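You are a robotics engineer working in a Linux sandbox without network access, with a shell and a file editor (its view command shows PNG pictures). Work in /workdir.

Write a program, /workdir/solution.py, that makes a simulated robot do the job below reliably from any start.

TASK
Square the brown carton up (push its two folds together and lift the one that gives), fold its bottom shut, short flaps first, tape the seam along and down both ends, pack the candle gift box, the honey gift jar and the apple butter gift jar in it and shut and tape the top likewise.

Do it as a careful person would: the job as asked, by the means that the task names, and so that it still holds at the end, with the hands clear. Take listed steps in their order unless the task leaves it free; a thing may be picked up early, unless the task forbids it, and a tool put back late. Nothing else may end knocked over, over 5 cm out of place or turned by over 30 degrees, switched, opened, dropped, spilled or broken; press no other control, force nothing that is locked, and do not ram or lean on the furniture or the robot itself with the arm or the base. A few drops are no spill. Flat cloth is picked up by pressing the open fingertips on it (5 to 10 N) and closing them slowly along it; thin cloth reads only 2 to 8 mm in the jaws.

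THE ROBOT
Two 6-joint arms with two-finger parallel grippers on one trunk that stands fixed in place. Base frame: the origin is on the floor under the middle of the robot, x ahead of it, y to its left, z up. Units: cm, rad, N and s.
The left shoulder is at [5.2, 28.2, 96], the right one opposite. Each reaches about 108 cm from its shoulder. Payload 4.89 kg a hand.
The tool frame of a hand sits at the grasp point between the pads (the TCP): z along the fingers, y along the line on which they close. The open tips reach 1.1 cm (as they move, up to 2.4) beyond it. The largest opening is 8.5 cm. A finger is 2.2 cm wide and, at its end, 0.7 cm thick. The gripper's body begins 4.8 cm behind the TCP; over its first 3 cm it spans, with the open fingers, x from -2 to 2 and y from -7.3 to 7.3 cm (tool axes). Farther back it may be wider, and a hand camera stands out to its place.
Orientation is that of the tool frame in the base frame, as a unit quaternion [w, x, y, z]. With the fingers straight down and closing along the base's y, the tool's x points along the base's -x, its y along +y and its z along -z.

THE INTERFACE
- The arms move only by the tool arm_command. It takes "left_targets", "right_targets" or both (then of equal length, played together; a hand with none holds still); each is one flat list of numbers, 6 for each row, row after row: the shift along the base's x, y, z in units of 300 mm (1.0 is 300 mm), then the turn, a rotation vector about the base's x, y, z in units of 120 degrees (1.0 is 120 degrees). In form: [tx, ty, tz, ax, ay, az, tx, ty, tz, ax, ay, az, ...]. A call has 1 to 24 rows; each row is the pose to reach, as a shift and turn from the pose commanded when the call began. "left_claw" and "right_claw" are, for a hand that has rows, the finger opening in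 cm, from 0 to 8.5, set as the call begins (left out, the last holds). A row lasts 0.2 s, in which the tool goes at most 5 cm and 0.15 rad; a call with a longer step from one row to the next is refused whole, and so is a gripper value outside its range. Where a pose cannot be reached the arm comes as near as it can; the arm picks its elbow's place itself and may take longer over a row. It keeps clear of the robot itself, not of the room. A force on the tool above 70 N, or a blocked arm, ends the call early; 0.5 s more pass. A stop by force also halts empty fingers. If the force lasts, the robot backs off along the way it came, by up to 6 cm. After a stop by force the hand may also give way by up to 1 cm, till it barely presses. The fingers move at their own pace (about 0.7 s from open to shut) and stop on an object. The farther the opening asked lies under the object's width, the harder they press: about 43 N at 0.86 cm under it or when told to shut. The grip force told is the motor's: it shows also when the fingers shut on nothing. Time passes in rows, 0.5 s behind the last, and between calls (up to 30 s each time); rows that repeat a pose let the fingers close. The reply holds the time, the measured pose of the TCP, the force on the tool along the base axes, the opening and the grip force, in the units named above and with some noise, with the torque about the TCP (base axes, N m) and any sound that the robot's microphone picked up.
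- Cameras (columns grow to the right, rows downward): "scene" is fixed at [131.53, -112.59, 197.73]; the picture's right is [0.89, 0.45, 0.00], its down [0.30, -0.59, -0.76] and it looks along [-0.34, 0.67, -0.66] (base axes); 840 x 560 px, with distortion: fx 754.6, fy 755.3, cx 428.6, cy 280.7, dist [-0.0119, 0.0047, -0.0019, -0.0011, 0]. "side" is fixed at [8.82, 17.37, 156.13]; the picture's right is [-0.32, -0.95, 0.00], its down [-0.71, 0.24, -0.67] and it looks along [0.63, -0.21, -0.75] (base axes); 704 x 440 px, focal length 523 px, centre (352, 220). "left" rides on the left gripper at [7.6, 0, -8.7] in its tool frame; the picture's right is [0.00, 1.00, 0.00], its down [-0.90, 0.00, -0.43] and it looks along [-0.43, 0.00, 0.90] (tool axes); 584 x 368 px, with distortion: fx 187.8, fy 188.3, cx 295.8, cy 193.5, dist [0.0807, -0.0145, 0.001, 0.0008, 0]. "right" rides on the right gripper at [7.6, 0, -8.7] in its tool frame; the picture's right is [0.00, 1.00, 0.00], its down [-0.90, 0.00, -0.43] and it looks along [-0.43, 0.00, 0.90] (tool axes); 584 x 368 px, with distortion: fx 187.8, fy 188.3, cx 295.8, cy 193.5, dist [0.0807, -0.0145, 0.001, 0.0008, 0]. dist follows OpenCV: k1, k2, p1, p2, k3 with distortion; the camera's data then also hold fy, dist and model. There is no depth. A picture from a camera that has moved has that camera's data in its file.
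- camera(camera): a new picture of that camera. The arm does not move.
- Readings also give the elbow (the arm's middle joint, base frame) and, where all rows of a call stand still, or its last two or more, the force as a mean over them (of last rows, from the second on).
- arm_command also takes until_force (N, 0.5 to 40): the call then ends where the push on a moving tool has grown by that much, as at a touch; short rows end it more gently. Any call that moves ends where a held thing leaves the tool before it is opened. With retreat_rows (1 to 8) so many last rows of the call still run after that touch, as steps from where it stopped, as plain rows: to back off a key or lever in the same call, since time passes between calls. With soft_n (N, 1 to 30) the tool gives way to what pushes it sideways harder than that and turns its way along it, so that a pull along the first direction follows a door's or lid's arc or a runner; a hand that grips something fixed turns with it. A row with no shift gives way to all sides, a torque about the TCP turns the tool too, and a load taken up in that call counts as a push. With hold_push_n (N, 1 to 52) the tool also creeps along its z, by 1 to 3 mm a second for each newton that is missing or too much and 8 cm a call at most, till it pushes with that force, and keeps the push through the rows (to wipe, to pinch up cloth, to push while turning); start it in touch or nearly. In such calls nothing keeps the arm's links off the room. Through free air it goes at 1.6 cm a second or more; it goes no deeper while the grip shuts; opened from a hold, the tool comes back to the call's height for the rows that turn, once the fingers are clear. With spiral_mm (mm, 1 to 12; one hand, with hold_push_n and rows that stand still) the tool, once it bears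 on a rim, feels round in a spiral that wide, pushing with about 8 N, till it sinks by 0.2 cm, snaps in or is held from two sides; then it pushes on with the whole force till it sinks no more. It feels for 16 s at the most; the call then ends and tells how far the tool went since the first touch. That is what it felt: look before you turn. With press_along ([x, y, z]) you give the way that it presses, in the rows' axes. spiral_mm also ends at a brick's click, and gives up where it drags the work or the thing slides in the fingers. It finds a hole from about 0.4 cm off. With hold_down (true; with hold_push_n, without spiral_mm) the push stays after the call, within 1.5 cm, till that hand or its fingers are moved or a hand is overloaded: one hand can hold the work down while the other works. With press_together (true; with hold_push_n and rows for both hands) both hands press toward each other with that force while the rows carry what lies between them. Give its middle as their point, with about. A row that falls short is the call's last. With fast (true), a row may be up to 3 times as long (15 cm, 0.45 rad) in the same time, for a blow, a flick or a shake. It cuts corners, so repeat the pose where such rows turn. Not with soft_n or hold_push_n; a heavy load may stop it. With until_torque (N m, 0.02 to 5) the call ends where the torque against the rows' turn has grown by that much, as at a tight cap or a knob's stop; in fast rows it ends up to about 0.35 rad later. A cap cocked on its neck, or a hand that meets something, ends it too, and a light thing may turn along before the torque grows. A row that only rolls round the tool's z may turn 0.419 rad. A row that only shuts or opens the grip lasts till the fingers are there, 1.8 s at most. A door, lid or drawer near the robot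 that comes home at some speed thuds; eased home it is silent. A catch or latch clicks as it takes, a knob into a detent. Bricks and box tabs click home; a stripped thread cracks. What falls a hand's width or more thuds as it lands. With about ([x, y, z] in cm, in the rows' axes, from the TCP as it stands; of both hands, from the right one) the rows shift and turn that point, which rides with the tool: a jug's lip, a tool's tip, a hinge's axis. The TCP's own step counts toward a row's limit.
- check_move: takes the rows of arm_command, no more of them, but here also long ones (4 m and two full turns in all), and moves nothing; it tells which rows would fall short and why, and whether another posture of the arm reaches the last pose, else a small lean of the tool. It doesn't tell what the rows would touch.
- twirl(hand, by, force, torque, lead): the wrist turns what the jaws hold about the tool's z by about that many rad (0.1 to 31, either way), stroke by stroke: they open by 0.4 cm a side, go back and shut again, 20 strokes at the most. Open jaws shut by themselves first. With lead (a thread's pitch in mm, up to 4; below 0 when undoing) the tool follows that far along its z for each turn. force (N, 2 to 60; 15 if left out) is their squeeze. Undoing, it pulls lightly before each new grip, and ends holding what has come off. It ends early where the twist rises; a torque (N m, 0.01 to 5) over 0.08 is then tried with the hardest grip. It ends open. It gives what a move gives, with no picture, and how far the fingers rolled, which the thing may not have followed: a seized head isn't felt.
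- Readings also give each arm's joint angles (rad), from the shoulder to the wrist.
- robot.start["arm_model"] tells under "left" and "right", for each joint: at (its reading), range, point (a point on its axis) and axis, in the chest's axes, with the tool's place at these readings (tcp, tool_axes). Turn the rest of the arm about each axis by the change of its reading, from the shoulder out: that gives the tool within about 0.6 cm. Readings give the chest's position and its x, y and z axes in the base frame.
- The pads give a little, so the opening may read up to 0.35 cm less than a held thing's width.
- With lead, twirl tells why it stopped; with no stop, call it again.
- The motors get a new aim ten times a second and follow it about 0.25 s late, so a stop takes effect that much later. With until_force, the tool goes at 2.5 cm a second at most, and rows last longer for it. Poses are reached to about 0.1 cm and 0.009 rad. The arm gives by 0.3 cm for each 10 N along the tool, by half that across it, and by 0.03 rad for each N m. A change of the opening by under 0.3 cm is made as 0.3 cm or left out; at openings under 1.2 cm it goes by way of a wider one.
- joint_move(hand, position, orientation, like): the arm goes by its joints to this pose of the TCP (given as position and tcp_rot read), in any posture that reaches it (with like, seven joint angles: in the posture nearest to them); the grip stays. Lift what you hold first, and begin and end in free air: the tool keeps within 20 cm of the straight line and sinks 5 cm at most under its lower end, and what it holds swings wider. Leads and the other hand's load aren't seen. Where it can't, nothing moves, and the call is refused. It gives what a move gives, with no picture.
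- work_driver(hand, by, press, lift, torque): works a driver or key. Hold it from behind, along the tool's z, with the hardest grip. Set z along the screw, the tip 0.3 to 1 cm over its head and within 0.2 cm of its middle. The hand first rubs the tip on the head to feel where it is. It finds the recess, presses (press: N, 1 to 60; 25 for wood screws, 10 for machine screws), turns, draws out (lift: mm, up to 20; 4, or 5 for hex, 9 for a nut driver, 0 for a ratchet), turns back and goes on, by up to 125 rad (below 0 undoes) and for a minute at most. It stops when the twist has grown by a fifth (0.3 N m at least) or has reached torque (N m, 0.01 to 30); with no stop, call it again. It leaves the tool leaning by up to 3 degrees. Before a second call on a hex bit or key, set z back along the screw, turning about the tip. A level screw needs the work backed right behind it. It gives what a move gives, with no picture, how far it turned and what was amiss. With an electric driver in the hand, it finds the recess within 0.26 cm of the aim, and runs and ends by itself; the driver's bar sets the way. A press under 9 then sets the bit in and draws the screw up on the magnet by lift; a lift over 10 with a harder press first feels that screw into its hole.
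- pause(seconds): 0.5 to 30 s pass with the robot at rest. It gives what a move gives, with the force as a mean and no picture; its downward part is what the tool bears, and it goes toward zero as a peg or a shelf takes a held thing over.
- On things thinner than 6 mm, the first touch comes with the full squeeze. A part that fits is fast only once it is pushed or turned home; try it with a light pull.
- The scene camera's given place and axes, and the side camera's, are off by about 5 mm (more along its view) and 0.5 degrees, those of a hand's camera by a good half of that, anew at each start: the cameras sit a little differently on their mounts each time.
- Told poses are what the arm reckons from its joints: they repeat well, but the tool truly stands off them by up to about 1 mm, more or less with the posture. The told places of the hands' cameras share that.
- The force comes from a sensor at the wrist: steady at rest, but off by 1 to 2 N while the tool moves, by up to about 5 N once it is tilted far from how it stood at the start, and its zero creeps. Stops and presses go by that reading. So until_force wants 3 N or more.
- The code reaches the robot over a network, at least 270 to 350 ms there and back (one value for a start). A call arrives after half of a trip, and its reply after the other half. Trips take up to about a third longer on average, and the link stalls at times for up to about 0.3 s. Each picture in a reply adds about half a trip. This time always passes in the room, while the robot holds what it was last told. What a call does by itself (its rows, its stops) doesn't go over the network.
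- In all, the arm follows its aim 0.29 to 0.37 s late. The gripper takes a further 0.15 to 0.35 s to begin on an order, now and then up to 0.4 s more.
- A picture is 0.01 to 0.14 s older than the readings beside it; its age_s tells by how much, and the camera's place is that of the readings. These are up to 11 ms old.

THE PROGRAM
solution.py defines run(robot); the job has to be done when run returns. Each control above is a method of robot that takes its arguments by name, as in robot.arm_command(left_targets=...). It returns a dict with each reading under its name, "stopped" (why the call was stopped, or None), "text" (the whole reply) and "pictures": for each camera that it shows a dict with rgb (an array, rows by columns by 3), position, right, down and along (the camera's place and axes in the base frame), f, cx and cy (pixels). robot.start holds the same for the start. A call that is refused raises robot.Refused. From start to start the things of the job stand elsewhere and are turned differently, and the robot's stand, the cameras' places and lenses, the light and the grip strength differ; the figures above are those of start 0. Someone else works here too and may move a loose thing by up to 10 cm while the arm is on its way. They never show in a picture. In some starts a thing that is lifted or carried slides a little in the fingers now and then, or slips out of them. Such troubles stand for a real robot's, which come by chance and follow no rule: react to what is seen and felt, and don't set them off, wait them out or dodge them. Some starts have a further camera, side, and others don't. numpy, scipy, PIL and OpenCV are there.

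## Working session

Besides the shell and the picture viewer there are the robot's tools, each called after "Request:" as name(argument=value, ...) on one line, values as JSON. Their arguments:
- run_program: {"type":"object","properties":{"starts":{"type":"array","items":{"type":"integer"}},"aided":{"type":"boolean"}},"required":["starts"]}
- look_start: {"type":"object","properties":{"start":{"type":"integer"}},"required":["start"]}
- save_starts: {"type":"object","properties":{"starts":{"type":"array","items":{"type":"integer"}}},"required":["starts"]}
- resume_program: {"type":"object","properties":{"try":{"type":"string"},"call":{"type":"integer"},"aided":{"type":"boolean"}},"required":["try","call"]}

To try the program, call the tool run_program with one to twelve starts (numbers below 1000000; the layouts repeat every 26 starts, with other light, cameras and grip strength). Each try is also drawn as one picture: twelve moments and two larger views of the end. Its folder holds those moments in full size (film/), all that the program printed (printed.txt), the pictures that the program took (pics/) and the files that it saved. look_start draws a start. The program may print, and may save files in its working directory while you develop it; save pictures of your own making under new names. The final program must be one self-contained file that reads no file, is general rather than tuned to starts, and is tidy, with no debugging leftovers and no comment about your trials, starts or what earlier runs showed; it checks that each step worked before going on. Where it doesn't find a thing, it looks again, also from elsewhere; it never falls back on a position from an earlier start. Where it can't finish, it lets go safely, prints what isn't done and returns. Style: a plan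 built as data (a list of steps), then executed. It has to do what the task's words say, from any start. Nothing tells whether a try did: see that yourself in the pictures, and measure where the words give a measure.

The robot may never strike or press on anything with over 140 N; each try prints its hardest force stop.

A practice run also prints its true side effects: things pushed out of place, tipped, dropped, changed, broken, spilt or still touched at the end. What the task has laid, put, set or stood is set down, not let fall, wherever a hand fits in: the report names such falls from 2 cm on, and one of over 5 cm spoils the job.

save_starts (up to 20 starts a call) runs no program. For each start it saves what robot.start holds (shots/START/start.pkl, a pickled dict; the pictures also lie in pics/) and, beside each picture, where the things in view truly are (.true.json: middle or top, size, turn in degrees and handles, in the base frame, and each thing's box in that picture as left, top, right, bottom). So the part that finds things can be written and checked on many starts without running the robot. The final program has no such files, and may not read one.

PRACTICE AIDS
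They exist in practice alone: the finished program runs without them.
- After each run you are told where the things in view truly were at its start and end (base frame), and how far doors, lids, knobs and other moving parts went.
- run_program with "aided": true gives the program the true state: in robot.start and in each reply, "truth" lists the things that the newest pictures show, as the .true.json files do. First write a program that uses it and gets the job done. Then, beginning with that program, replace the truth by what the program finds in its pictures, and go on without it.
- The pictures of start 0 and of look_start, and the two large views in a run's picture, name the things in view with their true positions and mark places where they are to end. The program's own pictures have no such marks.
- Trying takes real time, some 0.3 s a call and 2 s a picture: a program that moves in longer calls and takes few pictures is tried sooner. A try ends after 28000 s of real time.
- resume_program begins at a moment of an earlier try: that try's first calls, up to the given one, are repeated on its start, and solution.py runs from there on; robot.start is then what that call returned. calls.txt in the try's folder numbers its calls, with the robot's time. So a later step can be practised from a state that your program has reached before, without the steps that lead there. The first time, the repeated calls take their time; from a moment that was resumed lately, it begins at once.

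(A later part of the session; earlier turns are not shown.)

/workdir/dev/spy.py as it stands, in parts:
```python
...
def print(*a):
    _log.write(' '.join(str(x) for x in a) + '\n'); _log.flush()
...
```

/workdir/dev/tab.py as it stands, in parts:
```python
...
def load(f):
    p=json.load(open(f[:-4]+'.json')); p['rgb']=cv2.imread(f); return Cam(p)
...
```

Request:
run_program(starts=[66,67,68,69,70,71,72,73,74,75,76,78])

```text
start 66: the program ran to its end; ended at 1189 s after 446 calls; force stops 0; side effects: none; picture: runs/077_start66/film.png
truly, at the start (base frame, cm): brown carton middle [75.4, -15.4, 74.2], turned 32.0 degrees; candle gift box middle [68.3, 13.6, 75.6], turned 100.0 degrees; brown carton inside top [78.1, -19.6, 81.8], turned 32.0 degrees; honey gift jar middle [37.7, 12.0, 77.0], turned 108.0 degrees; apple butter gift jar middle [59.9, -4.2, 77.0], turned -141.0 degrees; brown carton left bottom flap middle [77.3, -24.9, 74.8], turned to 0.0 degrees (shut 90.0, open 0.0); brown carton left wall middle [72.4, -17.3, 74.8], turned to 2.0 degrees (shut 90.0, open 0.0); brown carton front bottom flap middle [80.4, -23.4, 74.2], turned to 0.0 degrees (shut 90.0, open 0.0); brown carton left top flap middle [67.6, -9.7, 74.8], turned to 0.0 degrees (shut 90.0, open 0.0); brown carton front top flap middle [70.4, -7.5, 74.2], turned to 0.0 degrees (shut 90.0, open 0.0); brown carton back bottom flap middle [93.1, -15.3, 75.1], turned to 0.0 degrees (shut 90.0, open 0.0)
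truly, at the end (base frame, cm): brown carton middle [71.8, -2.4, 79.7], turned -47.0 degrees; candle gift box middle [70.3, -11.9, 76.3], turned -135.0 degrees; brown carton inside top [66.2, -7.6, 74.8], turned -47.0 degrees; honey gift jar middle [68.5, -4.9, 77.4], turned 171.0 degrees; apple butter gift jar middle [63.5, -9.5, 77.4], turned 101.0 degrees; brown carton back top flap middle [63.3, -10.2, 85.3], turned to 89.8 degrees (shut 90.0, open 0.0); brown carton right top flap middle [71.2, -13.0, 84.8], turned to 91.5 degrees (shut 90.0, open 0.0); brown carton back wall middle [60.5, -12.7, 79.7], turned to 89.9 degrees (shut 90.0, open 0.0); brown carton right wall middle [73.8, -15.8, 79.7], turned to 90.1 degrees (shut 90.0, open 0.0)
truly, parts that move: brown carton left bottom flap turns from 90 (shut) to 0 (open) degrees: 0 at the start, 0 to 145.9 on the way, 89.7 at the end; brown carton left wall turns from 90 (shut) to 0 (open) degrees: 2 at the start, 2 to 134.1 on the way, 90.1 at the end; brown carton front bottom flap turns from 90 (shut) to 0 (open) degrees: 0 at the start, 0 to 90.3 on the way, 90 at the end; brown carton left top flap turns from 90 (shut) to 0 (open) degrees: 0 at the start, 0 to 146.8 on the way, 89.7 at the end; brown carton front top flap turns from 90 (shut) to 0 (open) degrees: 0 at the start, -80.8 to 90.3 on the way, 89.8 at the end; brown carton back bottom flap turns from 90 (shut) to 0 (open) degrees: 0 at the start, 0 to 90.3 on the way, 90 at the end; brown carton right bottom flap turns from 90 (shut) to 0 (open) degrees: -0 at the start, -0.1 to 154.5 on the way, 89.7 at the end; brown carton back top flap turns from 90 (shut) to 0 (open) degrees: 0 at the start, -77.9 to 90.3 on the way, 89.8 at the end
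The carton is packed and taped.

start 67: the program ran to its end; ended at 1196 s after 448 calls; force stops 0; side effects: none; picture: runs/077_start67/film.png
truly, at the start (base frame, cm): brown carton middle [76.9, 4.9, 74.2], turned -40.0 degrees; candle gift box middle [61.6, 18.7, 75.6], turned 27.0 degrees; brown carton inside top [73.7, 1.1, 81.8], turned -40.0 degrees; honey gift jar middle [51.9, 1.9, 77.0], turned -176.0 degrees; apple butter gift jar middle [51.0, 13.4, 77.0], turned -29.0 degrees; brown carton front bottom flap middle [70.9, -2.3, 74.2], turned to 0.0 degrees (shut 90.0, open 0.0); brown carton back bottom flap middle [82.3, -12.0, 75.1], turned to 0.0 degrees (shut 90.0, open 0.0); brown carton left bottom flap middle [68.4, 0.3, 74.8], turned to 0.0 degrees (shut 90.0, open 0.0); brown carton left wall middle [74.2, 7.1, 74.8], turned to 2.0 degrees (shut 90.0, open 0.0); brown carton back wall middle [88.4, -4.8, 75.1], turned to 178.0 degrees (shut 90.0, open 0.0); brown carton right wall middle [91.1, -7.0, 74.4], turned to 2.0 degrees (shut 90.0, open 0.0); brown carton left top flap middle [80.0, 14.0, 74.8], turned to 0.0 degrees (shut 90.0, open 0.0)
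truly, at the end (base frame, cm): brown carton middle [72.2, -0.7, 79.7], turned -49.0 degrees; candle gift box middle [70.5, -10.3, 76.3], turned -137.0 degrees; brown carton inside top [66.4, -5.7, 74.8], turned -49.0 degrees; honey gift jar middle [68.7, -2.9, 77.4], turned -134.0 degrees; apple butter gift jar middle [63.3, -7.8, 77.4], turned -128.0 degrees; brown carton back top flap middle [63.8, -8.6, 85.3], turned to 90.1 degrees (shut 90.0, open 0.0); brown carton right top flap middle [71.4, -11.5, 84.9], turned to 90.5 degrees (shut 90.0, open 0.0); brown carton back wall middle [60.9, -11.1, 79.7], turned to 91.5 degrees (shut 90.0, open 0.0); brown carton right wall middle [73.9, -14.3, 79.7], turned to 88.5 degrees (shut 90.0, open 0.0)
truly, parts that move: brown carton front bottom flap turns from 90 (shut) to 0 (open) degrees: 0 at the start, 0 to 90.4 on the way, 90 at the end; brown carton back bottom flap turns from 90 (shut) to 0 (open) degrees: 0 at the start, 0 to 90.3 on the way, 90 at the end; brown carton left bottom flap turns from 90 (shut) to 0 (open) degrees: 0 at the start, 0 to 154.2 on the way, 90.6 at the end; brown carton left wall turns from 90 (shut) to 0 (open) degrees: 2 at the start, 2 to 133.1 on the way, 88.5 at the end; brown carton back wall turns from 90 (shut) to 0 (open) degrees: 178 at the start, 46.9 to 178 on the way, 91.5 at the end; brown carton right wall turns from 90 (shut) to 0 (open) degrees: 2 at the start, 2 to 133.1 on the way, 88.5 at the end; brown carton left top flap turns from 90 (shut) to 0 (open) degrees: 0 at the start, 0 to 149.1 on the way, 90.5 at the end; brown carton front top flap turns from 90 (shut) to 0 (open) degrees: 0 at the start, -76.7 to 90.3 on the way, 90.1 at the end
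The carton is packed and taped.

start 68: the program ran to its end; ended at 1162 s after 447 calls; force stops 0; side effects: none; picture: runs/077_start68/film.png
truly, at the start (base frame, cm): brown carton middle [73.4, -11.1, 74.2], turned 16.0 degrees; candle gift box middle [65.1, 15.1, 75.6], turned 74.0 degrees; brown carton inside top [74.8, -15.8, 81.8], turned 16.0 degrees; honey gift jar middle [51.4, -3.1, 77.0], turned -9.0 degrees; apple butter gift jar middle [44.4, 3.8, 77.0], turned 86.0 degrees; brown carton left bottom flap middle [72.6, -20.7, 74.8], turned to 0.0 degrees (shut 90.0, open 0.0); brown carton front bottom flap middle [76.0, -20.1, 74.2], turned to 0.0 degrees (shut 90.0, open 0.0); brown carton left wall middle [70.0, -12.1, 74.8], turned to 2.0 degrees (shut 90.0, open 0.0); brown carton left top flap middle [67.5, -3.4, 74.8], turned to 0.0 degrees (shut 90.0, open 0.0); brown carton front top flap middle [70.7, -2.1, 74.2], turned to 0.0 degrees (shut 90.0, open 0.0); brown carton back top flap middle [85.1, 2.2, 75.1], turned to 0.0 degrees (shut 90.0, open 0.0); brown carton back bottom flap middle [90.4, -15.8, 75.1], turned to 0.0 degrees (shut 90.0, open 0.0); brown carton back wall middle [87.8, -6.8, 75.1], turned to 178.0 degrees (shut 90.0, open 0.0); brown carton right bottom flap middle [93.7, -14.4, 74.4], turned to -0.0 degrees (shut 90.0, open 0.0)
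truly, at the end (base frame, cm): brown carton middle [71.6, -1.7, 79.7], turned -47.0 degrees; candle gift box middle [70.4, -11.4, 76.3], turned 44.0 degrees; brown carton inside top [66.0, -7.0, 74.8], turned -47.0 degrees; honey gift jar middle [68.6, -4.5, 77.4], turned 54.0 degrees; apple butter gift jar middle [63.6, -9.2, 77.4], turned -9.0 degrees; brown carton back top flap middle [63.4, -9.9, 85.3], turned to 89.5 degrees (shut 90.0, open 0.0); brown carton right top flap middle [71.1, -12.5, 84.8], turned to 92.0 degrees (shut 90.0, open 0.0); brown carton back wall middle [60.7, -12.5, 79.7], turned to 91.4 degrees (shut 90.0, open 0.0); brown carton right wall middle [73.8, -15.3, 79.7], turned to 88.6 degrees (shut 90.0, open 0.0)
truly, parts that move: brown carton left bottom flap turns from 90 (shut) to 0 (open) degrees: 0 at the start, 0 to 147.6 on the way, 89.7 at the end; brown carton front bottom flap turns from 90 (shut) to 0 (open) degrees: 0 at the start, 0 to 90.3 on the way, 90 at the end; brown carton left wall turns from 90 (shut) to 0 (open) degrees: 2 at the start, 2 to 133.5 on the way, 88.6 at the end; brown carton left top flap turns from 90 (shut) to 0 (open) degrees: 0 at the start, 0 to 146.2 on the way, 89.7 at the end; brown carton front top flap turns from 90 (shut) to 0 (open) degrees: 0 at the start, -80.2 to 90.3 on the way, 89.6 at the end; brown carton back top flap turns from 90 (shut) to 0 (open) degrees: 0 at the start, -78.7 to 90.3 on the way, 89.5 at the end; brown carton back bottom flap turns from 90 (shut) to 0 (open) degrees: 0 at the start, 0 to 90.3 on the way, 90 at the end; brown carton back wall turns from 90 (shut) to 0 (open) degrees: 178 at the start, 46.5 to 178 on the way, 91.4 at the end
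The carton is packed and taped.

start 69: the program ran to its end; ended at 1141 s after 425 calls; force stops 0; side effects: none; picture: runs/077_start69/film.png
truly, at the start (base frame, cm): brown carton middle [77.2, -8.2, 74.2], turned -56.0 degrees; candle gift box middle [53.6, 16.3, 75.6], turned -88.0 degrees; brown carton inside top [73.1, -10.9, 81.8], turned -56.0 degrees; honey gift jar middle [43.5, 8.3, 77.0], turned -163.0 degrees; apple butter gift jar middle [64.2, 10.2, 77.0], turned -156.0 degrees; brown carton back bottom flap middle [77.8, -25.8, 75.1], turned to 0.0 degrees (shut 90.0, open 0.0); brown carton right bottom flap middle [80.1, -28.5, 74.4], turned to -0.0 degrees (shut 90.0, open 0.0); brown carton front bottom flap middle [69.4, -13.4, 74.2], turned to 0.0 degrees (shut 90.0, open 0.0); brown carton back wall middle [85.6, -20.6, 75.1], turned to 178.0 degrees (shut 90.0, open 0.0); brown carton right wall middle [87.6, -23.5, 74.4], turned to 2.0 degrees (shut 90.0, open 0.0); brown carton left bottom flap middle [67.8, -10.3, 74.8], turned to 0.0 degrees (shut 90.0, open 0.0); brown carton left wall middle [75.2, -5.3, 74.8], turned to 2.0 degrees (shut 90.0, open 0.0); brown carton back top flap middle [93.4, -15.3, 75.1], turned to 0.0 degrees (shut 90.0, open 0.0); brown carton right top flap middle [95.0, -18.4, 74.4], turned to -0.0 degrees (shut 90.0, open 0.0); brown carton front top flap middle [85.0, -2.9, 74.2], turned to 0.0 degrees (shut 90.0, open 0.0)
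truly, at the end (base frame, cm): brown carton middle [71.8, -1.6, 79.7], turned -48.0 degrees; candle gift box middle [70.4, -11.0, 76.3], turned -137.0 degrees; brown carton inside top [66.1, -6.7, 74.8], turned -48.0 degrees; honey gift jar middle [68.2, -3.8, 77.4], turned -121.0 degrees; apple butter gift jar middle [63.2, -8.4, 77.4], turned 85.0 degrees; brown carton back top flap middle [63.4, -9.5, 85.3], turned to 89.8 degrees (shut 90.0, open 0.0); brown carton right top flap middle [71.1, -12.3, 84.9], turned to 89.7 degrees (shut 90.0, open 0.0); brown carton back wall middle [60.6, -12.0, 79.7], turned to 90.9 degrees (shut 90.0, open 0.0); brown carton right wall middle [73.7, -15.1, 79.7], turned to 89.1 degrees (shut 90.0, open 0.0)
truly, parts that move: brown carton back bottom flap turns from 90 (shut) to 0 (open) degrees: 0 at the start, 0 to 90.4 on the way, 90 at the end; brown carton right bottom flap turns from 90 (shut) to 0 (open) degrees: -0 at the start, -0 to 149.5 on the way, 89.7 at the end; brown carton front bottom flap turns from 90 (shut) to 0 (open) degrees: 0 at the start, 0 to 90.4 on the way, 90 at the end; brown carton back wall turns from 90 (shut) to 0 (open) degrees: 178 at the start, 46 to 178 on the way, 90.9 at the end; brown carton right wall turns from 90 (shut) to 0 (open) degrees: 2 at the start, 2 to 134 on the way, 89.1 at the end; brown carton left bottom flap turns from 90 (shut) to 0 (open) degrees: 0 at the start, 0 to 151.3 on the way, 89.7 at the end; brown carton left wall turns from 90 (shut) to 0 (open) degrees: 2 at the start, 2 to 134 on the way, 89.1 at the end; brown carton back top flap turns from 90 (shut) to 0 (open) degrees: 0 at the start, -80.1 to 90.3 on the way, 89.8 at the end
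The carton is packed and taped.

start 70: the program ran to its end; ended at 1101 s after 414 calls; force stops 0; side effects: none; picture: runs/077_start70/film.png
truly, at the start (base frame, cm): brown carton middle [72.0, -9.8, 74.2], turned -39.0 degrees; candle gift box middle [52.3, 15.0, 75.6], turned 80.0 degrees; brown carton inside top [68.8, -13.6, 81.8], turned -39.0 degrees; honey gift jar middle [37.5, 8.6, 77.0], turned 74.0 degrees; apple butter gift jar middle [46.7, 2.0, 77.0], turned -151.0 degrees; brown carton left bottom flap middle [63.6, -14.5, 74.8], turned to 0.0 degrees (shut 90.0, open 0.0); brown carton front bottom flap middle [66.0, -17.0, 74.2], turned to 0.0 degrees (shut 90.0, open 0.0); brown carton back bottom flap middle [77.6, -26.5, 75.1], turned to 0.0 degrees (shut 90.0, open 0.0); brown carton left wall middle [69.3, -7.5, 74.8], turned to 2.0 degrees (shut 90.0, open 0.0); brown carton right bottom flap middle [80.6, -28.5, 74.4], turned to -0.0 degrees (shut 90.0, open 0.0); brown carton back wall middle [83.6, -19.3, 75.1], turned to 178.0 degrees (shut 90.0, open 0.0); brown carton right wall middle [86.3, -21.5, 74.4], turned to 2.0 degrees (shut 90.0, open 0.0); brown carton left top flap middle [75.0, -0.6, 74.8], turned to 0.0 degrees (shut 90.0, open 0.0); brown carton front top flap middle [77.9, -2.5, 74.2], turned to 0.0 degrees (shut 90.0, open 0.0); brown carton back top flap middle [89.5, -12.0, 75.1], turned to 0.0 degrees (shut 90.0, open 0.0); brown carton right top flap middle [92.0, -14.6, 74.4], turned to -0.0 degrees (shut 90.0, open 0.0)
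truly, at the end (base frame, cm): brown carton middle [71.0, -4.1, 79.7], turned -46.0 degrees; candle gift box middle [69.6, -13.8, 76.3], turned -134.0 degrees; brown carton inside top [65.5, -9.5, 74.8], turned -46.0 degrees; honey gift jar middle [67.7, -6.8, 77.4], turned 158.0 degrees; apple butter gift jar middle [62.8, -11.8, 77.4], turned 115.0 degrees; brown carton back top flap middle [63.0, -12.4, 85.3], turned to 90.3 degrees (shut 90.0, open 0.0); brown carton right top flap middle [70.7, -14.9, 84.8], turned to 91.4 degrees (shut 90.0, open 0.0); brown carton back wall middle [60.3, -15.1, 79.7], turned to 91.6 degrees (shut 90.0, open 0.0); brown carton right wall middle [73.5, -17.6, 79.7], turned to 88.4 degrees (shut 90.0, open 0.0); brown carton front top flap middle [68.3, -6.8, 85.3], turned to 90.2 degrees (shut 90.0, open 0.0); brown carton left top flap middle [60.6, -4.3, 84.9], turned to 90.0 degrees (shut 90.0, open 0.0)
truly, parts that move: brown carton left bottom flap turns from 90 (shut) to 0 (open) degrees: 0 at the start, 0 to 153.1 on the way, 90.2 at the end; brown carton front bottom flap turns from 90 (shut) to 0 (open) degrees: 0 at the start, 0 to 90.4 on the way, 90 at the end; brown carton back bottom flap turns from 90 (shut) to 0 (open) degrees: 0 at the start, 0 to 90.4 on the way, 90 at the end; brown carton left wall turns from 90 (shut) to 0 (open) degrees: 2 at the start, 2 to 134.2 on the way, 88.4 at the end; brown carton right bottom flap turns from 90 (shut) to 0 (open) degrees: -0 at the start, -0 to 149.1 on the way, 89.7 at the end; brown carton back wall turns from 90 (shut) to 0 (open) degrees: 178 at the start, 45.8 to 178 on the way, 91.6 at the end; brown carton right wall turns from 90 (shut) to 0 (open)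 degrees: 2 at the start, 2 to 134.2 on the way, 88.4 at the end; brown carton left top flap turns from 90 (shut) to 0 (open) degrees: 0 at the start, 0 to 147.7 on the way, 90 at the end
The carton is packed and taped.

start 71: the program ran to its end; ended at 1237 s after 456 calls; force stops 0; side effects: none; picture: runs/077_start71/film.png
truly, at the start (base frame, cm): brown carton middle [74.1, -10.8, 74.2], turned -8.0 degrees; candle gift box middle [65.9, 26.8, 75.6], turned -51.0 degrees; brown carton inside top [73.5, -15.7, 81.8], turned -8.0 degrees; honey gift jar middle [62.3, 5.5, 77.0], turned 119.0 degrees; apple butter gift jar middle [50.5, 13.0, 77.0], turned -155.0 degrees; brown carton left bottom flap middle [69.5, -19.3, 74.8], turned to 0.0 degrees (shut 90.0, open 0.0); brown carton left wall middle [70.6, -10.4, 74.8], turned to 2.0 degrees (shut 90.0, open 0.0); brown carton front bottom flap middle [72.9, -20.1, 74.2], turned to 0.0 degrees (shut 90.0, open 0.0); leaflet middle [96.2, 19.6, 87.3], turned -44.0 degrees; brown carton left top flap middle [71.8, -1.4, 74.8], turned to 0.0 degrees (shut 90.0, open 0.0); brown carton front top flap middle [75.4, -1.5, 74.2], turned to 0.0 degrees (shut 90.0, open 0.0)
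truly, at the end (base frame, cm): brown carton middle [72.1, -0.2, 79.7], turned -47.0 degrees; candle gift box middle [70.5, -9.3, 76.3], turned -135.0 degrees; brown carton inside top [66.5, -5.5, 74.8], turned -47.0 degrees; honey gift jar middle [68.7, -2.4, 77.4], turned -178.0 degrees; apple butter gift jar middle [63.6, -7.2, 77.4], turned 89.0 degrees; brown carton back top flap middle [63.8, -8.3, 85.3], turned to 90.1 degrees (shut 90.0, open 0.0); brown carton right top flap middle [71.5, -11.0, 84.9], turned to 90.0 degrees (shut 90.0, open 0.0); brown carton back wall middle [61.0, -10.9, 79.7], turned to 91.0 degrees (shut 90.0, open 0.0); brown carton right wall middle [74.2, -13.8, 79.7], turned to 89.0 degrees (shut 90.0, open 0.0)
truly, parts that move: brown carton left bottom flap turns from 90 (shut) to 0 (open) degrees: 0 at the start, 0 to 151.3 on the way, 89.7 at the end; brown carton left wall turns from 90 (shut) to 0 (open) degrees: 2 at the start, 2 to 134.1 on the way, 89 at the end; brown carton front bottom flap turns from 90 (shut) to 0 (open) degrees: 0 at the start, 0 to 90.3 on the way, 90 at the end; brown carton left top flap turns from 90 (shut) to 0 (open) degrees: 0 at the start, 0 to 150.7 on the way, 91.5 at the end; brown carton front top flap turns from 90 (shut) to 0 (open) degrees: 0 at the start, -79.9 to 90.3 on the way, 90.3 at the end; brown carton back bottom flap turns from 90 (shut) to 0 (open) degrees: 0 at the start, 0 to 90.3 on the way, 90 at the end; brown carton back wall turns from 90 (shut) to 0 (open) degrees: 178 at the start, 45.9 to 178 on the way, 91 at the end; brown carton back top flap turns from 90 (shut) to 0 (open) degrees: 0 at the start, -79.3 to 90.3 on the way, 90.1 at the end
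The carton is packed and taped.

start 72: the program ran to its end; ended at 1186 s after 451 calls; force stops 0; side effects: none; picture: runs/077_start72/film.png
truly, at the start (base frame, cm): brown carton middle [76.7, -18.7, 74.2], turned -45.0 degrees; candle gift box middle [64.8, 11.7, 75.6], turned 151.0 degrees; brown carton inside top [73.2, -22.2, 81.8], turned -45.0 degrees; honey gift jar middle [75.9, 4.7, 77.0], turned 125.0 degrees; apple butter gift jar middle [63.5, -0.8, 77.0], turned 89.0 degrees; brown carton front bottom flap middle [70.1, -25.4, 74.2], turned to 0.0 degrees (shut 90.0, open 0.0); brown carton left bottom flap middle [67.9, -22.6, 74.8], turned to 0.0 degrees (shut 90.0, open 0.0); brown carton back bottom flap middle [80.7, -36.0, 75.1], turned to 0.0 degrees (shut 90.0, open 0.0); brown carton right bottom flap middle [83.4, -38.2, 74.4], turned to -0.0 degrees (shut 90.0, open 0.0); brown carton left wall middle [74.2, -16.3, 74.8], turned to 2.0 degrees (shut 90.0, open 0.0); brown carton back wall middle [87.3, -29.3, 75.1], turned to 178.0 degrees (shut 90.0, open 0.0); brown carton right wall middle [89.8, -31.8, 74.4], turned to 2.0 degrees (shut 90.0, open 0.0); brown carton left top flap middle [80.6, -9.9, 74.8], turned to 0.0 degrees (shut 90.0, open 0.0); brown carton front top flap middle [83.4, -12.1, 74.2], turned to 0.0 degrees (shut 90.0, open 0.0)
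truly, at the end (base frame, cm): brown carton middle [70.8, -4.2, 79.7], turned -49.0 degrees; candle gift box middle [68.9, -14.0, 76.3], turned -138.0 degrees; brown carton inside top [65.0, -9.2, 74.8], turned -49.0 degrees; honey gift jar middle [67.3, -6.8, 77.4], turned -155.0 degrees; apple butter gift jar middle [62.3, -10.8, 77.4], turned -32.0 degrees; brown carton back top flap middle [62.3, -12.1, 85.3], turned to 90.3 degrees (shut 90.0, open 0.0); brown carton right top flap middle [69.8, -15.0, 84.9], turned to 90.4 degrees (shut 90.0, open 0.0); brown carton back wall middle [59.5, -14.6, 79.7], turned to 91.8 degrees (shut 90.0, open 0.0); brown carton right wall middle [72.4, -17.9, 79.7], turned to 88.2 degrees (shut 90.0, open 0.0); brown carton front top flap middle [67.9, -6.7, 85.3], turned to 90.2 degrees (shut 90.0, open 0.0)
truly, parts that move: brown carton front bottom flap turns from 90 (shut) to 0 (open) degrees: 0 at the start, 0 to 90.4 on the way, 90 at the end; brown carton left bottom flap turns from 90 (shut) to 0 (open) degrees: 0 at the start, 0 to 150.9 on the way, 89.7 at the end; brown carton back bottom flap turns from 90 (shut) to 0 (open) degrees: 0 at the start, 0 to 90.3 on the way, 90 at the end; brown carton right bottom flap turns from 90 (shut) to 0 (open) degrees: -0 at the start, -0.1 to 148.6 on the way, 89.7 at the end; brown carton left wall turns from 90 (shut) to 0 (open) degrees: 2 at the start, 2 to 133 on the way, 88.2 at the end; brown carton back wall turns from 90 (shut) to 0 (open) degrees: 178 at the start, 47 to 178 on the way, 91.8 at the end; brown carton right wall turns from 90 (shut) to 0 (open) degrees: 2 at the start, 2 to 133 on the way, 88.2 at the end; brown carton left top flap turns from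 90 (shut) to 0 (open) degrees: 0 at the start, 0 to 150.4 on the way, 91.3 at the end
The carton is packed and taped.

start 73: the program ran to its end; ended at 1228 s after 440 calls; force stops 0; side effects: none; picture: runs/077_start73/film.png
truly, at the start (base frame, cm): brown carton middle [75.1, -7.6, 74.2], turned -32.0 degrees; candle gift box middle [46.5, 1.1, 75.6], turned -67.0 degrees; brown carton inside top [72.5, -11.8, 81.8], turned -32.0 degrees; honey gift jar middle [63.6, 24.0, 77.0], turned -42.0 degrees; apple butter gift jar middle [52.0, 9.4, 77.0], turned 129.0 degrees; brown carton back bottom flap middle [82.7, -23.5, 75.1], turned to 0.0 degrees (shut 90.0, open 0.0); brown carton right bottom flap middle [85.9, -25.1, 74.4], turned to -0.0 degrees (shut 90.0, open 0.0); brown carton front bottom flap middle [70.1, -15.5, 74.2], turned to 0.0 degrees (shut 90.0, open 0.0); brown carton left bottom flap middle [67.3, -13.3, 74.8], turned to 0.0 degrees (shut 90.0, open 0.0); brown carton back wall middle [87.8, -15.6, 75.1], turned to 178.0 degrees (shut 90.0, open 0.0); brown carton right wall middle [90.8, -17.5, 74.4], turned to 2.0 degrees (shut 90.0, open 0.0); brown carton left top flap middle [77.0, 1.9, 74.8], turned to 0.0 degrees (shut 90.0, open 0.0); brown carton left wall middle [72.2, -5.7, 74.8], turned to 2.0 degrees (shut 90.0, open 0.0)
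truly, at the end (base frame, cm): brown carton middle [71.8, -1.8, 79.7], turned -48.0 degrees; candle gift box middle [70.4, -11.0, 76.3], turned 43.0 degrees; brown carton inside top [66.1, -7.0, 74.8], turned -48.0 degrees; honey gift jar middle [68.4, -4.0, 77.4], turned -1.0 degrees; apple butter gift jar middle [63.3, -8.7, 77.4], turned -9.0 degrees; brown carton back top flap middle [63.3, -9.7, 85.3], turned to 90.2 degrees (shut 90.0, open 0.0); brown carton right top flap middle [71.0, -12.5, 84.9], turned to 90.3 degrees (shut 90.0, open 0.0); brown carton back wall middle [60.5, -12.2, 79.7], turned to 90.7 degrees (shut 90.0, open 0.0); brown carton right wall middle [73.6, -15.3, 79.7], turned to 89.3 degrees (shut 90.0, open 0.0)
truly, parts that move: brown carton back bottom flap turns from 90 (shut) to 0 (open) degrees: 0 at the start, 0 to 90.3 on the way, 90 at the end; brown carton right bottom flap turns from 90 (shut) to 0 (open) degrees: -0 at the start, -0.1 to 153.8 on the way, 89.7 at the end; brown carton front bottom flap turns from 90 (shut) to 0 (open) degrees: 0 at the start, 0 to 90.3 on the way, 90 at the end; brown carton left bottom flap turns from 90 (shut) to 0 (open) degrees: 0 at the start, 0 to 147.3 on the way, 89.7 at the end; brown carton back wall turns from 90 (shut) to 0 (open) degrees: 178 at the start, 46.3 to 178 on the way, 90.7 at the end; brown carton right wall turns from 90 (shut) to 0 (open) degrees: 2 at the start, 2 to 133.7 on the way, 89.3 at the end; brown carton left top flap turns from 90 (shut) to 0 (open) degrees: 0 at the start, 0 to 149.4 on the way, 90.7 at the end; brown carton left wall turns from 90 (shut) to 0 (open) degrees: 2 at the start, 2 to 133.7 on the way, 89.3 at the end
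The carton is packed and taped.

start 74: the program ran to its end; ended at 1152 s after 437 calls; force stops 0; side effects: none; picture: runs/077_start74/film.png
truly, at the start (base frame, cm): brown carton middle [80.0, -13.8, 74.2], turned -50.0 degrees; candle gift box middle [68.2, 12.0, 75.6], turned -73.0 degrees; brown carton inside top [76.1, -17.0, 81.8], turned -50.0 degrees; honey gift jar middle [60.7, 3.6, 77.0], turned 127.0 degrees; apple butter gift jar middle [50.9, 4.9, 77.0], turned -138.0 degrees; brown carton back bottom flap middle [82.3, -31.4, 75.1], turned to 0.0 degrees (shut 90.0, open 0.0); brown carton right bottom flap middle [84.9, -33.8, 74.4], turned to -0.0 degrees (shut 90.0, open 0.0); brown carton front bottom flap middle [72.7, -19.8, 74.2], turned to 0.0 degrees (shut 90.0, open 0.0); brown carton left bottom flap middle [70.8, -16.9, 74.8], turned to 0.0 degrees (shut 90.0, open 0.0); brown carton back wall middle [89.5, -25.4, 75.1], turned to 178.0 degrees (shut 90.0, open 0.0); brown carton right wall middle [91.8, -28.1, 74.4], turned to 2.0 degrees (shut 90.0, open 0.0); brown carton left wall middle [77.7, -11.1, 74.8], turned to 2.0 degrees (shut 90.0, open 0.0); brown carton back top flap middle [96.8, -19.4, 75.1], turned to 0.0 degrees (shut 90.0, open 0.0)
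truly, at the end (base frame, cm): brown carton middle [70.2, -4.9, 79.7], turned -49.0 degrees; candle gift box middle [68.3, -14.9, 76.3], turned -137.0 degrees; brown carton inside top [64.4, -10.0, 74.8], turned -49.0 degrees; honey gift jar middle [66.6, -7.6, 77.4], turned -151.0 degrees; apple butter gift jar middle [61.6, -12.0, 77.4], turned 103.0 degrees; brown carton back top flap middle [61.9, -12.9, 85.3], turned to 90.0 degrees (shut 90.0, open 0.0); brown carton right top flap middle [69.4, -15.8, 84.9], turned to 90.5 degrees (shut 90.0, open 0.0); brown carton back wall middle [59.0, -15.5, 79.7], turned to 92.2 degrees (shut 90.0, open 0.0); brown carton right wall middle [72.0, -18.6, 79.7], turned to 87.8 degrees (shut 90.0, open 0.0); brown carton front top flap middle [67.3, -7.4, 85.3], turned to 90.3 degrees (shut 90.0, open 0.0); brown carton left top flap middle [59.8, -4.6, 84.9], turned to 90.0 degrees (shut 90.0, open 0.0)
truly, parts that move: brown carton back bottom flap turns from 90 (shut) to 0 (open) degrees: 0 at the start, 0 to 90.3 on the way, 90 at the end; brown carton right bottom flap turns from 90 (shut) to 0 (open) degrees: -0 at the start, -0.1 to 149.7 on the way, 89.7 at the end; brown carton front bottom flap turns from 90 (shut) to 0 (open) degrees: 0 at the start, 0 to 90.4 on the way, 90 at the end; brown carton left bottom flap turns from 90 (shut) to 0 (open) degrees: 0 at the start, 0 to 149.5 on the way, 89.7 at the end; brown carton back wall turns from 90 (shut) to 0 (open) degrees: 178 at the start, 46.3 to 178 on the way, 92.2 at the end; brown carton right wall turns from 90 (shut) to 0 (open) degrees: 2 at the start, 2 to 133.7 on the way, 87.8 at the end; brown carton left wall turns from 90 (shut) to 0 (open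) degrees: 2 at the start, 2 to 133.7 on the way, 87.8 at the end; brown carton back top flap turns from 90 (shut) to 0 (open) degrees: 0 at the start, -78.8 to 90.3 on the way, 90 at the end
The carton is packed and taped.

start 75: the program ran to its end; ended at 1211 s after 461 calls; force stops 0; side effects: none; picture: runs/077_start75/film.png
truly, at the start (base frame, cm): brown carton middle [72.6, -6.7, 74.2], turned -49.0 degrees; candle gift box middle [44.9, 8.8, 75.6], turned 90.0 degrees; brown carton inside top [68.9, -10.0, 81.8], turned -49.0 degrees; honey gift jar middle [60.3, 10.5, 77.0], turned 102.0 degrees; apple butter gift jar middle [39.0, 19.6, 77.0], turned -152.0 degrees; brown carton front bottom flap middle [65.6, -12.9, 74.2], turned to 0.0 degrees (shut 90.0, open 0.0); brown carton back bottom flap middle [75.5, -24.1, 75.1], turned to 0.0 degrees (shut 90.0, open 0.0); brown carton left bottom flap middle [63.6, -10.0, 74.8], turned to 0.0 degrees (shut 90.0, open 0.0); brown carton right bottom flap middle [78.1, -26.5, 74.4], turned to -0.0 degrees (shut 90.0, open 0.0); brown carton back wall middle [82.5, -17.9, 75.1], turned to 178.0 degrees (shut 90.0, open 0.0); brown carton left wall middle [70.3, -4.1, 74.8], turned to 2.0 degrees (shut 90.0, open 0.0); brown carton right wall middle [84.9, -20.6, 74.4], turned to 2.0 degrees (shut 90.0, open 0.0); leaflet middle [93.1, 18.7, 87.3], turned -45.0 degrees
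truly, at the end (base frame, cm): brown carton middle [71.0, -4.8, 79.7], turned -48.0 degrees; honey gift jar middle [67.3, -7.5, 77.4], turned 164.0 degrees; apple butter gift jar middle [62.3, -11.8, 77.4], turned 93.0 degrees; brown carton back top flap middle [62.4, -12.5, 85.3], turned to 89.9 degrees (shut 90.0, open 0.0); brown carton right top flap middle [70.2, -15.5, 84.9], turned to 90.9 degrees (shut 90.0, open 0.0); brown carton back wall middle [59.6, -15.1, 79.7], turned to 90.2 degrees (shut 90.0, open 0.0); brown carton right wall middle [72.7, -18.3, 79.7], turned to 89.8 degrees (shut 90.0, open 0.0); brown carton front top flap middle [68.2, -7.4, 85.3], turned to 90.0 degrees (shut 90.0, open 0.0); brown carton left top flap middle [60.4, -4.5, 84.9], turned to 89.7 degrees (shut 90.0, open 0.0)
truly, parts that move: brown carton front bottom flap turns from 90 (shut) to 0 (open) degrees: 0 at the start, 0 to 90.3 on the way, 90 at the end; brown carton back bottom flap turns from 90 (shut) to 0 (open) degrees: 0 at the start, 0 to 90.3 on the way, 90 at the end; brown carton left bottom flap turns from 90 (shut) to 0 (open) degrees: 0 at the start, 0 to 146.1 on the way, 89.7 at the end; brown carton right bottom flap turns from 90 (shut) to 0 (open) degrees: -0 at the start, -0.1 to 155.6 on the way, 89.7 at the end; brown carton back wall turns from 90 (shut) to 0 (open) degrees: 178 at the start, 46.5 to 178 on the way, 90.2 at the end; brown carton left wall turns from 90 (shut) to 0 (open) degrees: 2 at the start, 2 to 133.5 on the way, 89.8 at the end; brown carton right wall turns from 90 (shut) to 0 (open) degrees: 2 at the start, 2 to 133.5 on the way, 89.8 at the end; brown carton right top flap turns from 90 (shut) to 0 (open) degrees: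 -0 at the start, -0 to 149.7 on the way, 90.9 at the end
tape the bottom: the tape gun has slipped from the right hand
The carton is packed and taped.

start 76: the program ran to its end; ended at 1311 s after 503 calls; force stops 0; side effects: none; picture: runs/077_start76/film.png
truly, at the start (base frame, cm): brown carton middle [79.3, -6.2, 74.2], turned -57.0 degrees; candle gift box middle [67.3, 25.5, 75.6], turned -64.0 degrees; brown carton inside top [75.1, -9.0, 81.8], turned -57.0 degrees; honey gift jar middle [65.3, 5.5, 77.0], turned 136.0 degrees; apple butter gift jar middle [52.3, 13.8, 77.0], turned -91.0 degrees; brown carton back bottom flap middle [79.6, -23.9, 75.1], turned to 0.0 degrees (shut 90.0, open 0.0); brown carton right bottom flap middle [81.8, -26.7, 74.4], turned to -0.0 degrees (shut 90.0, open 0.0); brown carton front bottom flap middle [71.4, -11.4, 74.2], turned to 0.0 degrees (shut 90.0, open 0.0); brown carton back wall middle [87.5, -18.8, 75.1], turned to 178.0 degrees (shut 90.0, open 0.0); brown carton right wall middle [89.4, -21.8, 74.4], turned to 2.0 degrees (shut 90.0, open 0.0); brown carton left bottom flap middle [69.8, -8.2, 74.8], turned to 0.0 degrees (shut 90.0, open 0.0); brown carton left wall middle [77.4, -3.3, 74.8], turned to 2.0 degrees (shut 90.0, open 0.0)
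truly, at the end (base frame, cm): brown carton middle [73.4, 0.7, 79.7], turned -46.0 degrees; brown carton back top flap middle [65.1, -7.4, 85.3], turned to 90.3 degrees (shut 90.0, open 0.0); brown carton back wall middle [62.3, -10.0, 79.7], turned to 90.6 degrees (shut 90.0, open 0.0); brown carton right top flap middle [72.9, -10.0, 84.9], turned to 90.6 degrees (shut 90.0, open 0.0)
truly, parts that move: brown carton back bottom flap turns from 90 (shut) to 0 (open) degrees: 0 at the start, 0 to 90.4 on the way, 90 at the end; brown carton right bottom flap turns from 90 (shut) to 0 (open) degrees: -0 at the start, -0 to 150.1 on the way, 89.7 at the end; brown carton front bottom flap turns from 90 (shut) to 0 (open) degrees: 0 at the start, 0 to 90.4 on the way, 90 at the end; brown carton back wall turns from 90 (shut) to 0 (open) degrees: 178 at the start, 46.8 to 178 on the way, 90.6 at the end; brown carton right wall turns from 90 (shut) to 0 (open) degrees: 2 at the start, 2 to 133.2 on the way, 89.4 at the end; brown carton left bottom flap turns from 90 (shut) to 0 (open) degrees: 0 at the start, 0 to 150.3 on the way, 89.7 at the end; brown carton left wall turns from 90 (shut) to 0 (open) degrees: 2 at the start, 2 to 133.2 on the way, 89.4 at the end; brown carton right top flap turns from 90 (shut) to 0 (open) degrees: -0 at the start, -0 to 149.3 on the way, 90.6 at the end
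pack the candle gift box: the candle gift box is no longer under the hand
tape the top: the tape gun has slipped from the right hand
The carton is packed and taped.

start 78: the program ran to its end; ended at 1141 s after 432 calls; force stops 0; side effects: none; picture: runs/077_start78/film.png
truly, at the start (base frame, cm): brown carton middle [76.7, -4.6, 74.2], turned -45.0 degrees; candle gift box middle [64.0, 22.7, 75.6], turned 66.0 degrees; brown carton inside top [73.2, -8.1, 81.8], turned -45.0 degrees; honey gift jar middle [59.3, -0.3, 77.0], turned 151.0 degrees; apple butter gift jar middle [46.3, 17.0, 77.0], turned 174.0 degrees; brown carton back bottom flap middle [80.7, -21.8, 75.1], turned to 0.0 degrees (shut 90.0, open 0.0); brown carton right bottom flap middle [83.4, -24.0, 74.4], turned to -0.0 degrees (shut 90.0, open 0.0); brown carton front bottom flap middle [70.1, -11.2, 74.2], turned to 0.0 degrees (shut 90.0, open 0.0); brown carton left bottom flap middle [67.9, -8.5, 74.8], turned to 0.0 degrees (shut 90.0, open 0.0); brown carton back wall middle [87.3, -15.2, 75.1], turned to 178.0 degrees (shut 90.0, open 0.0); brown carton right wall middle [89.8, -17.7, 74.4], turned to 2.0 degrees (shut 90.0, open 0.0); brown carton left wall middle [74.2, -2.1, 74.8], turned to 2.0 degrees (shut 90.0, open 0.0)
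truly, at the end (base frame, cm): brown carton middle [71.6, -2.5, 79.7], turned -50.0 degrees; candle gift box middle [69.2, -12.4, 76.3], turned 43.0 degrees; brown carton inside top [65.8, -7.5, 74.8], turned -50.0 degrees; honey gift jar middle [67.7, -5.2, 77.4], turned -149.0 degrees; apple butter gift jar middle [63.1, -9.2, 77.4], turned 53.0 degrees; brown carton back top flap middle [63.0, -10.2, 85.3], turned to 90.2 degrees (shut 90.0, open 0.0); brown carton right top flap middle [70.6, -13.3, 84.9], turned to 90.1 degrees (shut 90.0, open 0.0); brown carton back wall middle [60.1, -12.7, 79.7], turned to 91.1 degrees (shut 90.0, open 0.0); brown carton right wall middle [73.1, -16.1, 79.7], turned to 88.9 degrees (shut 90.0, open 0.0)
truly, parts that move: brown carton back bottom flap turns from 90 (shut) to 0 (open) degrees: 0 at the start, 0 to 90.4 on the way, 90 at the end; brown carton right bottom flap turns from 90 (shut) to 0 (open) degrees: -0 at the start, -0.1 to 150.5 on the way, 89.7 at the end; brown carton front bottom flap turns from 90 (shut) to 0 (open) degrees: 0 at the start, 0 to 90.4 on the way, 90 at the end; brown carton left bottom flap turns from 90 (shut) to 0 (open) degrees: 0 at the start, 0 to 149.9 on the way, 89.7 at the end; brown carton back wall turns from 90 (shut) to 0 (open) degrees: 178 at the start, 45.8 to 178 on the way, 91.1 at the end; brown carton right wall turns from 90 (shut) to 0 (open) degrees: 2 at the start, 2 to 134.2 on the way, 88.9 at the end; brown carton left wall turns from 90 (shut) to 0 (open) degrees: 2 at the start, 2 to 134.2 on the way, 88.9 at the end; brown carton left top flap turns from 90 (shut) to 0 (open) degrees: 0 at the start, 0 to 148.5 on the way, 90.1 at the end
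The carton is packed and taped.
```

```bash
cd /workdir; cmp solution.py runs/077_start66/solution.py && echo same; grep -c OPT solution.py; for d in runs/077_*; do echo "$d: $(tr '\n' '|' < $d/printed.txt)"; done; ls runs/077_start76; ls runs/077_start76/pics | grep png | tr '\n' ' '
python3 tmp/ends.py 1 077; cp tmp/a.png tmp/top077.png
```

```text
same
0
runs/077_start66: The carton is packed and taped.|
runs/077_start67: The carton is packed and taped.|
runs/077_start68: The carton is packed and taped.|
runs/077_start69: The carton is packed and taped.|
runs/077_start70: The carton is packed and taped.|
runs/077_start71: The carton is packed and taped.|
runs/077_start72: The carton is packed and taped.|
runs/077_start73: The carton is packed and taped.|
runs/077_start74: The carton is packed and taped.|
runs/077_start75: tape the bottom: the tape gun has slipped from the right hand|The carton is packed and taped.|
runs/077_start76: pack the candle gift box: the candle gift box is no longer under the hand|tape the top: the tape gun has slipped from the right hand|The carton is packed and taped.|
runs/077_start78: The carton is packed and taped.|
calls.txt
film
film.png
pics
printed.txt
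solution.py
000_left.png 000_right.png 000_scene.png 000_side.png 001_left.png 002_right.png 003_scene.png 004_side.png 006_left.png 007_right.png 010_left.png 011_right.png 012_scene.png 013_side.png 017_left.png 021_left.png 024_left.png 035_left.png 039_left.png 043_left.png 046_left.png 056_left.png 060_left.png 063_left.png 066_left.png 076_left.png 080_left.png 081_right.png 083_left.png 084_right.png 110_left.png 111_right.png 113_left.png 114_right.png 125_left.png 126_right.png 128_left.png 129_right.png 141_left.png 142_right.png 152_left.png 153_right.png 156_right.png 158_right.png 170_right.png 173_right.png 175_right.png 180_right.png 184_left.png 190_right.png 204_right.png 207_right.png 256_right.png 264_left.png 265_right.png 267_left.png 268_right.png 278_left.png 279_right.png 281_left.png 282_right.png 292_left.png 293_right.png 295_left.png 296_right.png 303_left.png 304_right.png 309_left.png 312_left.png 316_left.png 317_right.png 321_left.png 323_left.png 327_left.png 329_left.png 340_left.png 343_left.png 344_right.png 348_left.png 351_left.png 353_left.png 364_left.png 367_left.png 368_right.png 372_left.png 375_left.png 378_left.png 389_left.png 392_left.png 393_right.png 403_left.png 404_right.png 417_left.png 418_right.png 420_right.png 422_right.png 424_right.png 429_right.png 432_left.png 438_left.png 440_right.png 443_right.png 444_scene.png 445_side.png 447_left.png 448_right.png 450_right.png 452_right.png 463_right.png 465_right.png 468_right.png 473_right.png 476_left.png 481_right.png 495_right.png 498_right.png 544_right.png 552_left.png 553_right.png 555_right.png 557_right.png 
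```

View /workdir/tmp/top077.png

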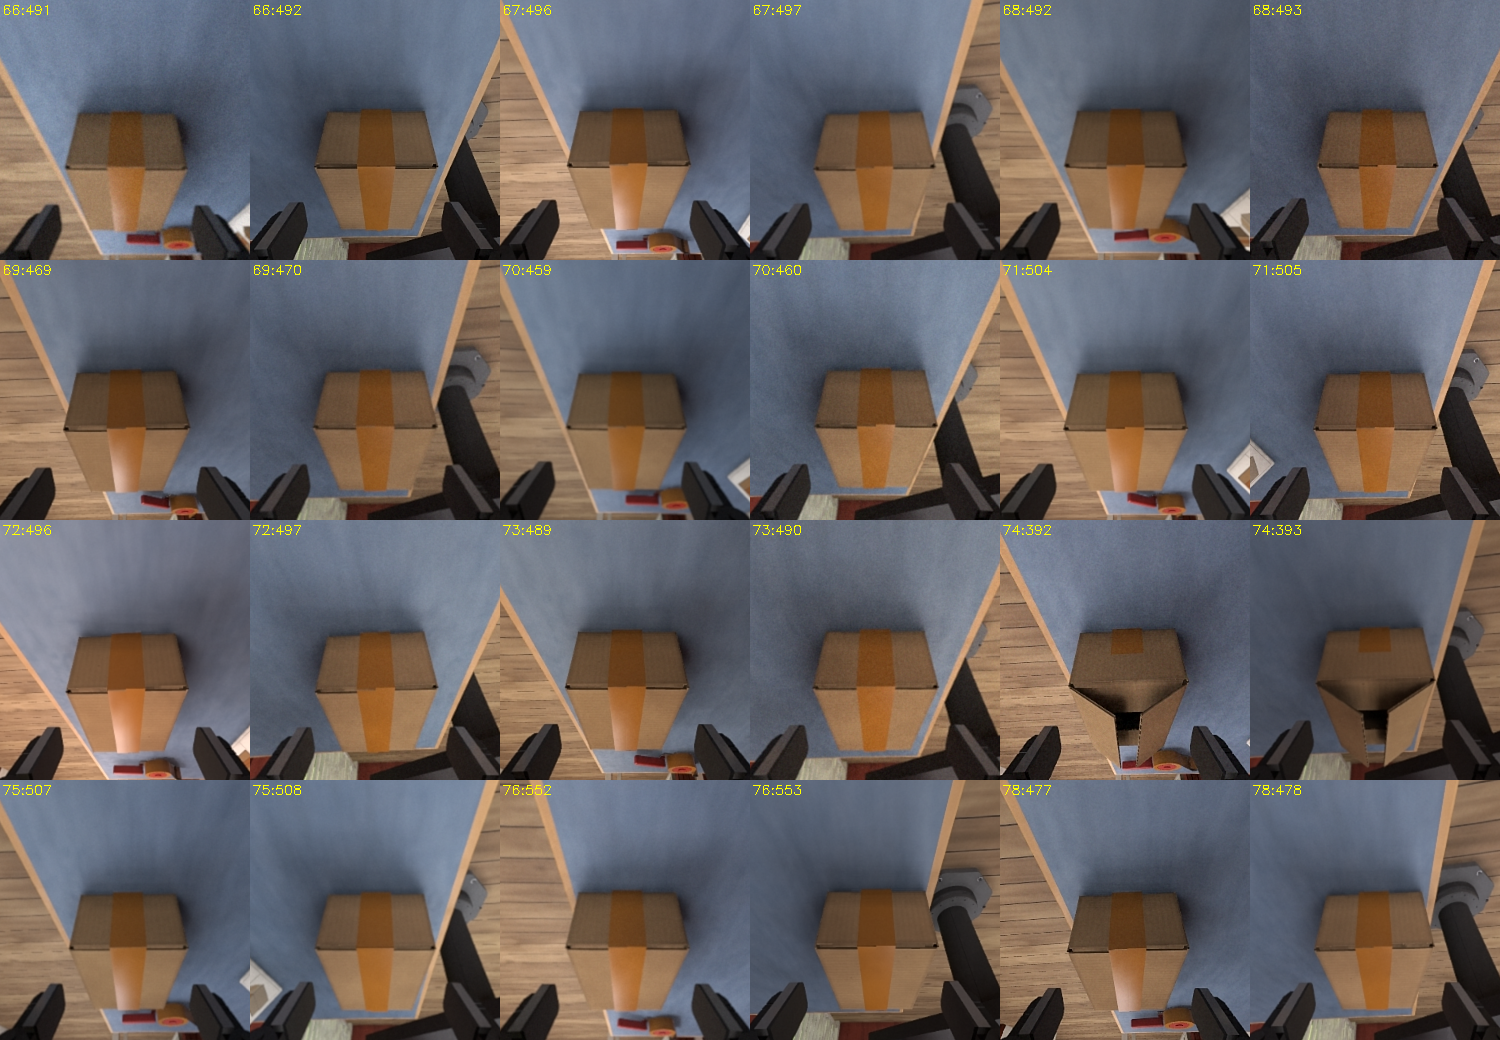

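```bash
cd /workdir; python3 - <<'E'
import glob,json,os,numpy as np
def num(f): return int(os.path.basename(f).split('_')[0])
for s in (74,76):
    fs=sorted(glob.glob(f'runs/077_start{s}/pics/*.png'),key=num)
    print(s,[(num(a),num(b)-num(a),round(json.load(open(a[:-4]+'.json'))['position'][2]),round(json.load(open(b[:-4]+'.json'))['position'][2])) for a,b in zip(fs,fs[1:]) if 'left' in a[-9:] and 'right' in b[-10:] and num(b)-num(a)<4])
    print([os.path.basename(f) for f in fs[-6:]])
E
cat runs/077_start74/pics/392_left.json | head -c 600; echo; sed -n '1,3p' runs/077_start74/calls.txt; tail -14 runs/077_start74/calls.txt | cut -c1-160
```

```text
74 [(0, 0, 115, 110), (1, 1, 115, 110), (7, 1, 120, 117), (11, 1, 120, 118), (81, 1, 103, 104), (84, 1, 103, 104), (94, 1, 104, 104), (120, 1, 101, 101), (123, 1, 101, 101), (135, 1, 111, 111), (138, 1, 111, 111), (150, 1, 111, 111), (161, 1, 108, 108), (258, 1, 103, 103), (261, 1, 103, 104), (272, 1, 101, 101), (275, 1, 101, 101), (286, 1, 104, 104), (289, 1, 104, 104), (297, 1, 103, 103), (321, 1, 104, 104), (344, 1, 103, 103), (368, 1, 103, 103), (379, 1, 102, 102), (392, 1, 101, 101), (482, 2, 100, 100)]
['429_right.png', '475_right.png', '482_left.png', '484_right.png', '486_right.png', '488_right.png']
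76 [(0, 0, 113, 116), (1, 1, 113, 116), (6, 1, 120, 116), (10, 1, 120, 117), (80, 1, 104, 104), (83, 1, 103, 104), (110, 1, 101, 101), (113, 1, 101, 101), (125, 1, 111, 111), (128, 1, 111, 111), (141, 1, 111, 111), (152, 1, 108, 108), (264, 1, 104, 103), (267, 1, 107, 107), (278, 1, 101, 101), (281, 1, 101, 101), (292, 1, 104, 104), (295, 1, 104, 104), (303, 1, 103, 104), (316, 1, 103, 104), (343, 1, 103, 104), (367, 1, 103, 103), (392, 1, 103, 103), (403, 1, 102, 102), (417, 1, 101, 101), (438, 2, 101, 122), (447, 1, 101, 101), (552, 1, 100, 100)]
['498_right.png', '544_right.png', '552_left.png', '553_right.png', '555_right.png', '557_right.png']
{"position": [44.98, 12.13, 100.87], "right": [0.7616, 0.6482, 0.0024], "down": [0.3853, -0.4558, 0.8024], "along": [0.5211, -0.6101, -0.5968], "f": 187.8, "cx": 295.8, "cy": 193.5, "fy": 188.3, "dist": [0.0807, -0.0145, 0.001, 0.0008, 0], "model": "radial", "age_s": 0.027}
1 0.2 s camera
2 0.8 s camera
3 1.3 s camera
424 1117.7 s arm_command
425 1120.7 s arm_command
426 1122.8 s arm_command
427 1124.7 s arm_command
428 1130.5 s arm_command
429 1134.0 s arm_command
430 1134.3 s camera
431 1134.8 s camera
432 1140.2 s arm_command
433 1140.5 s camera
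434 1143.2 s arm_command
435 1143.6 s camera
436 1149.7 s arm_command
437 1151.5 s arm_command
```

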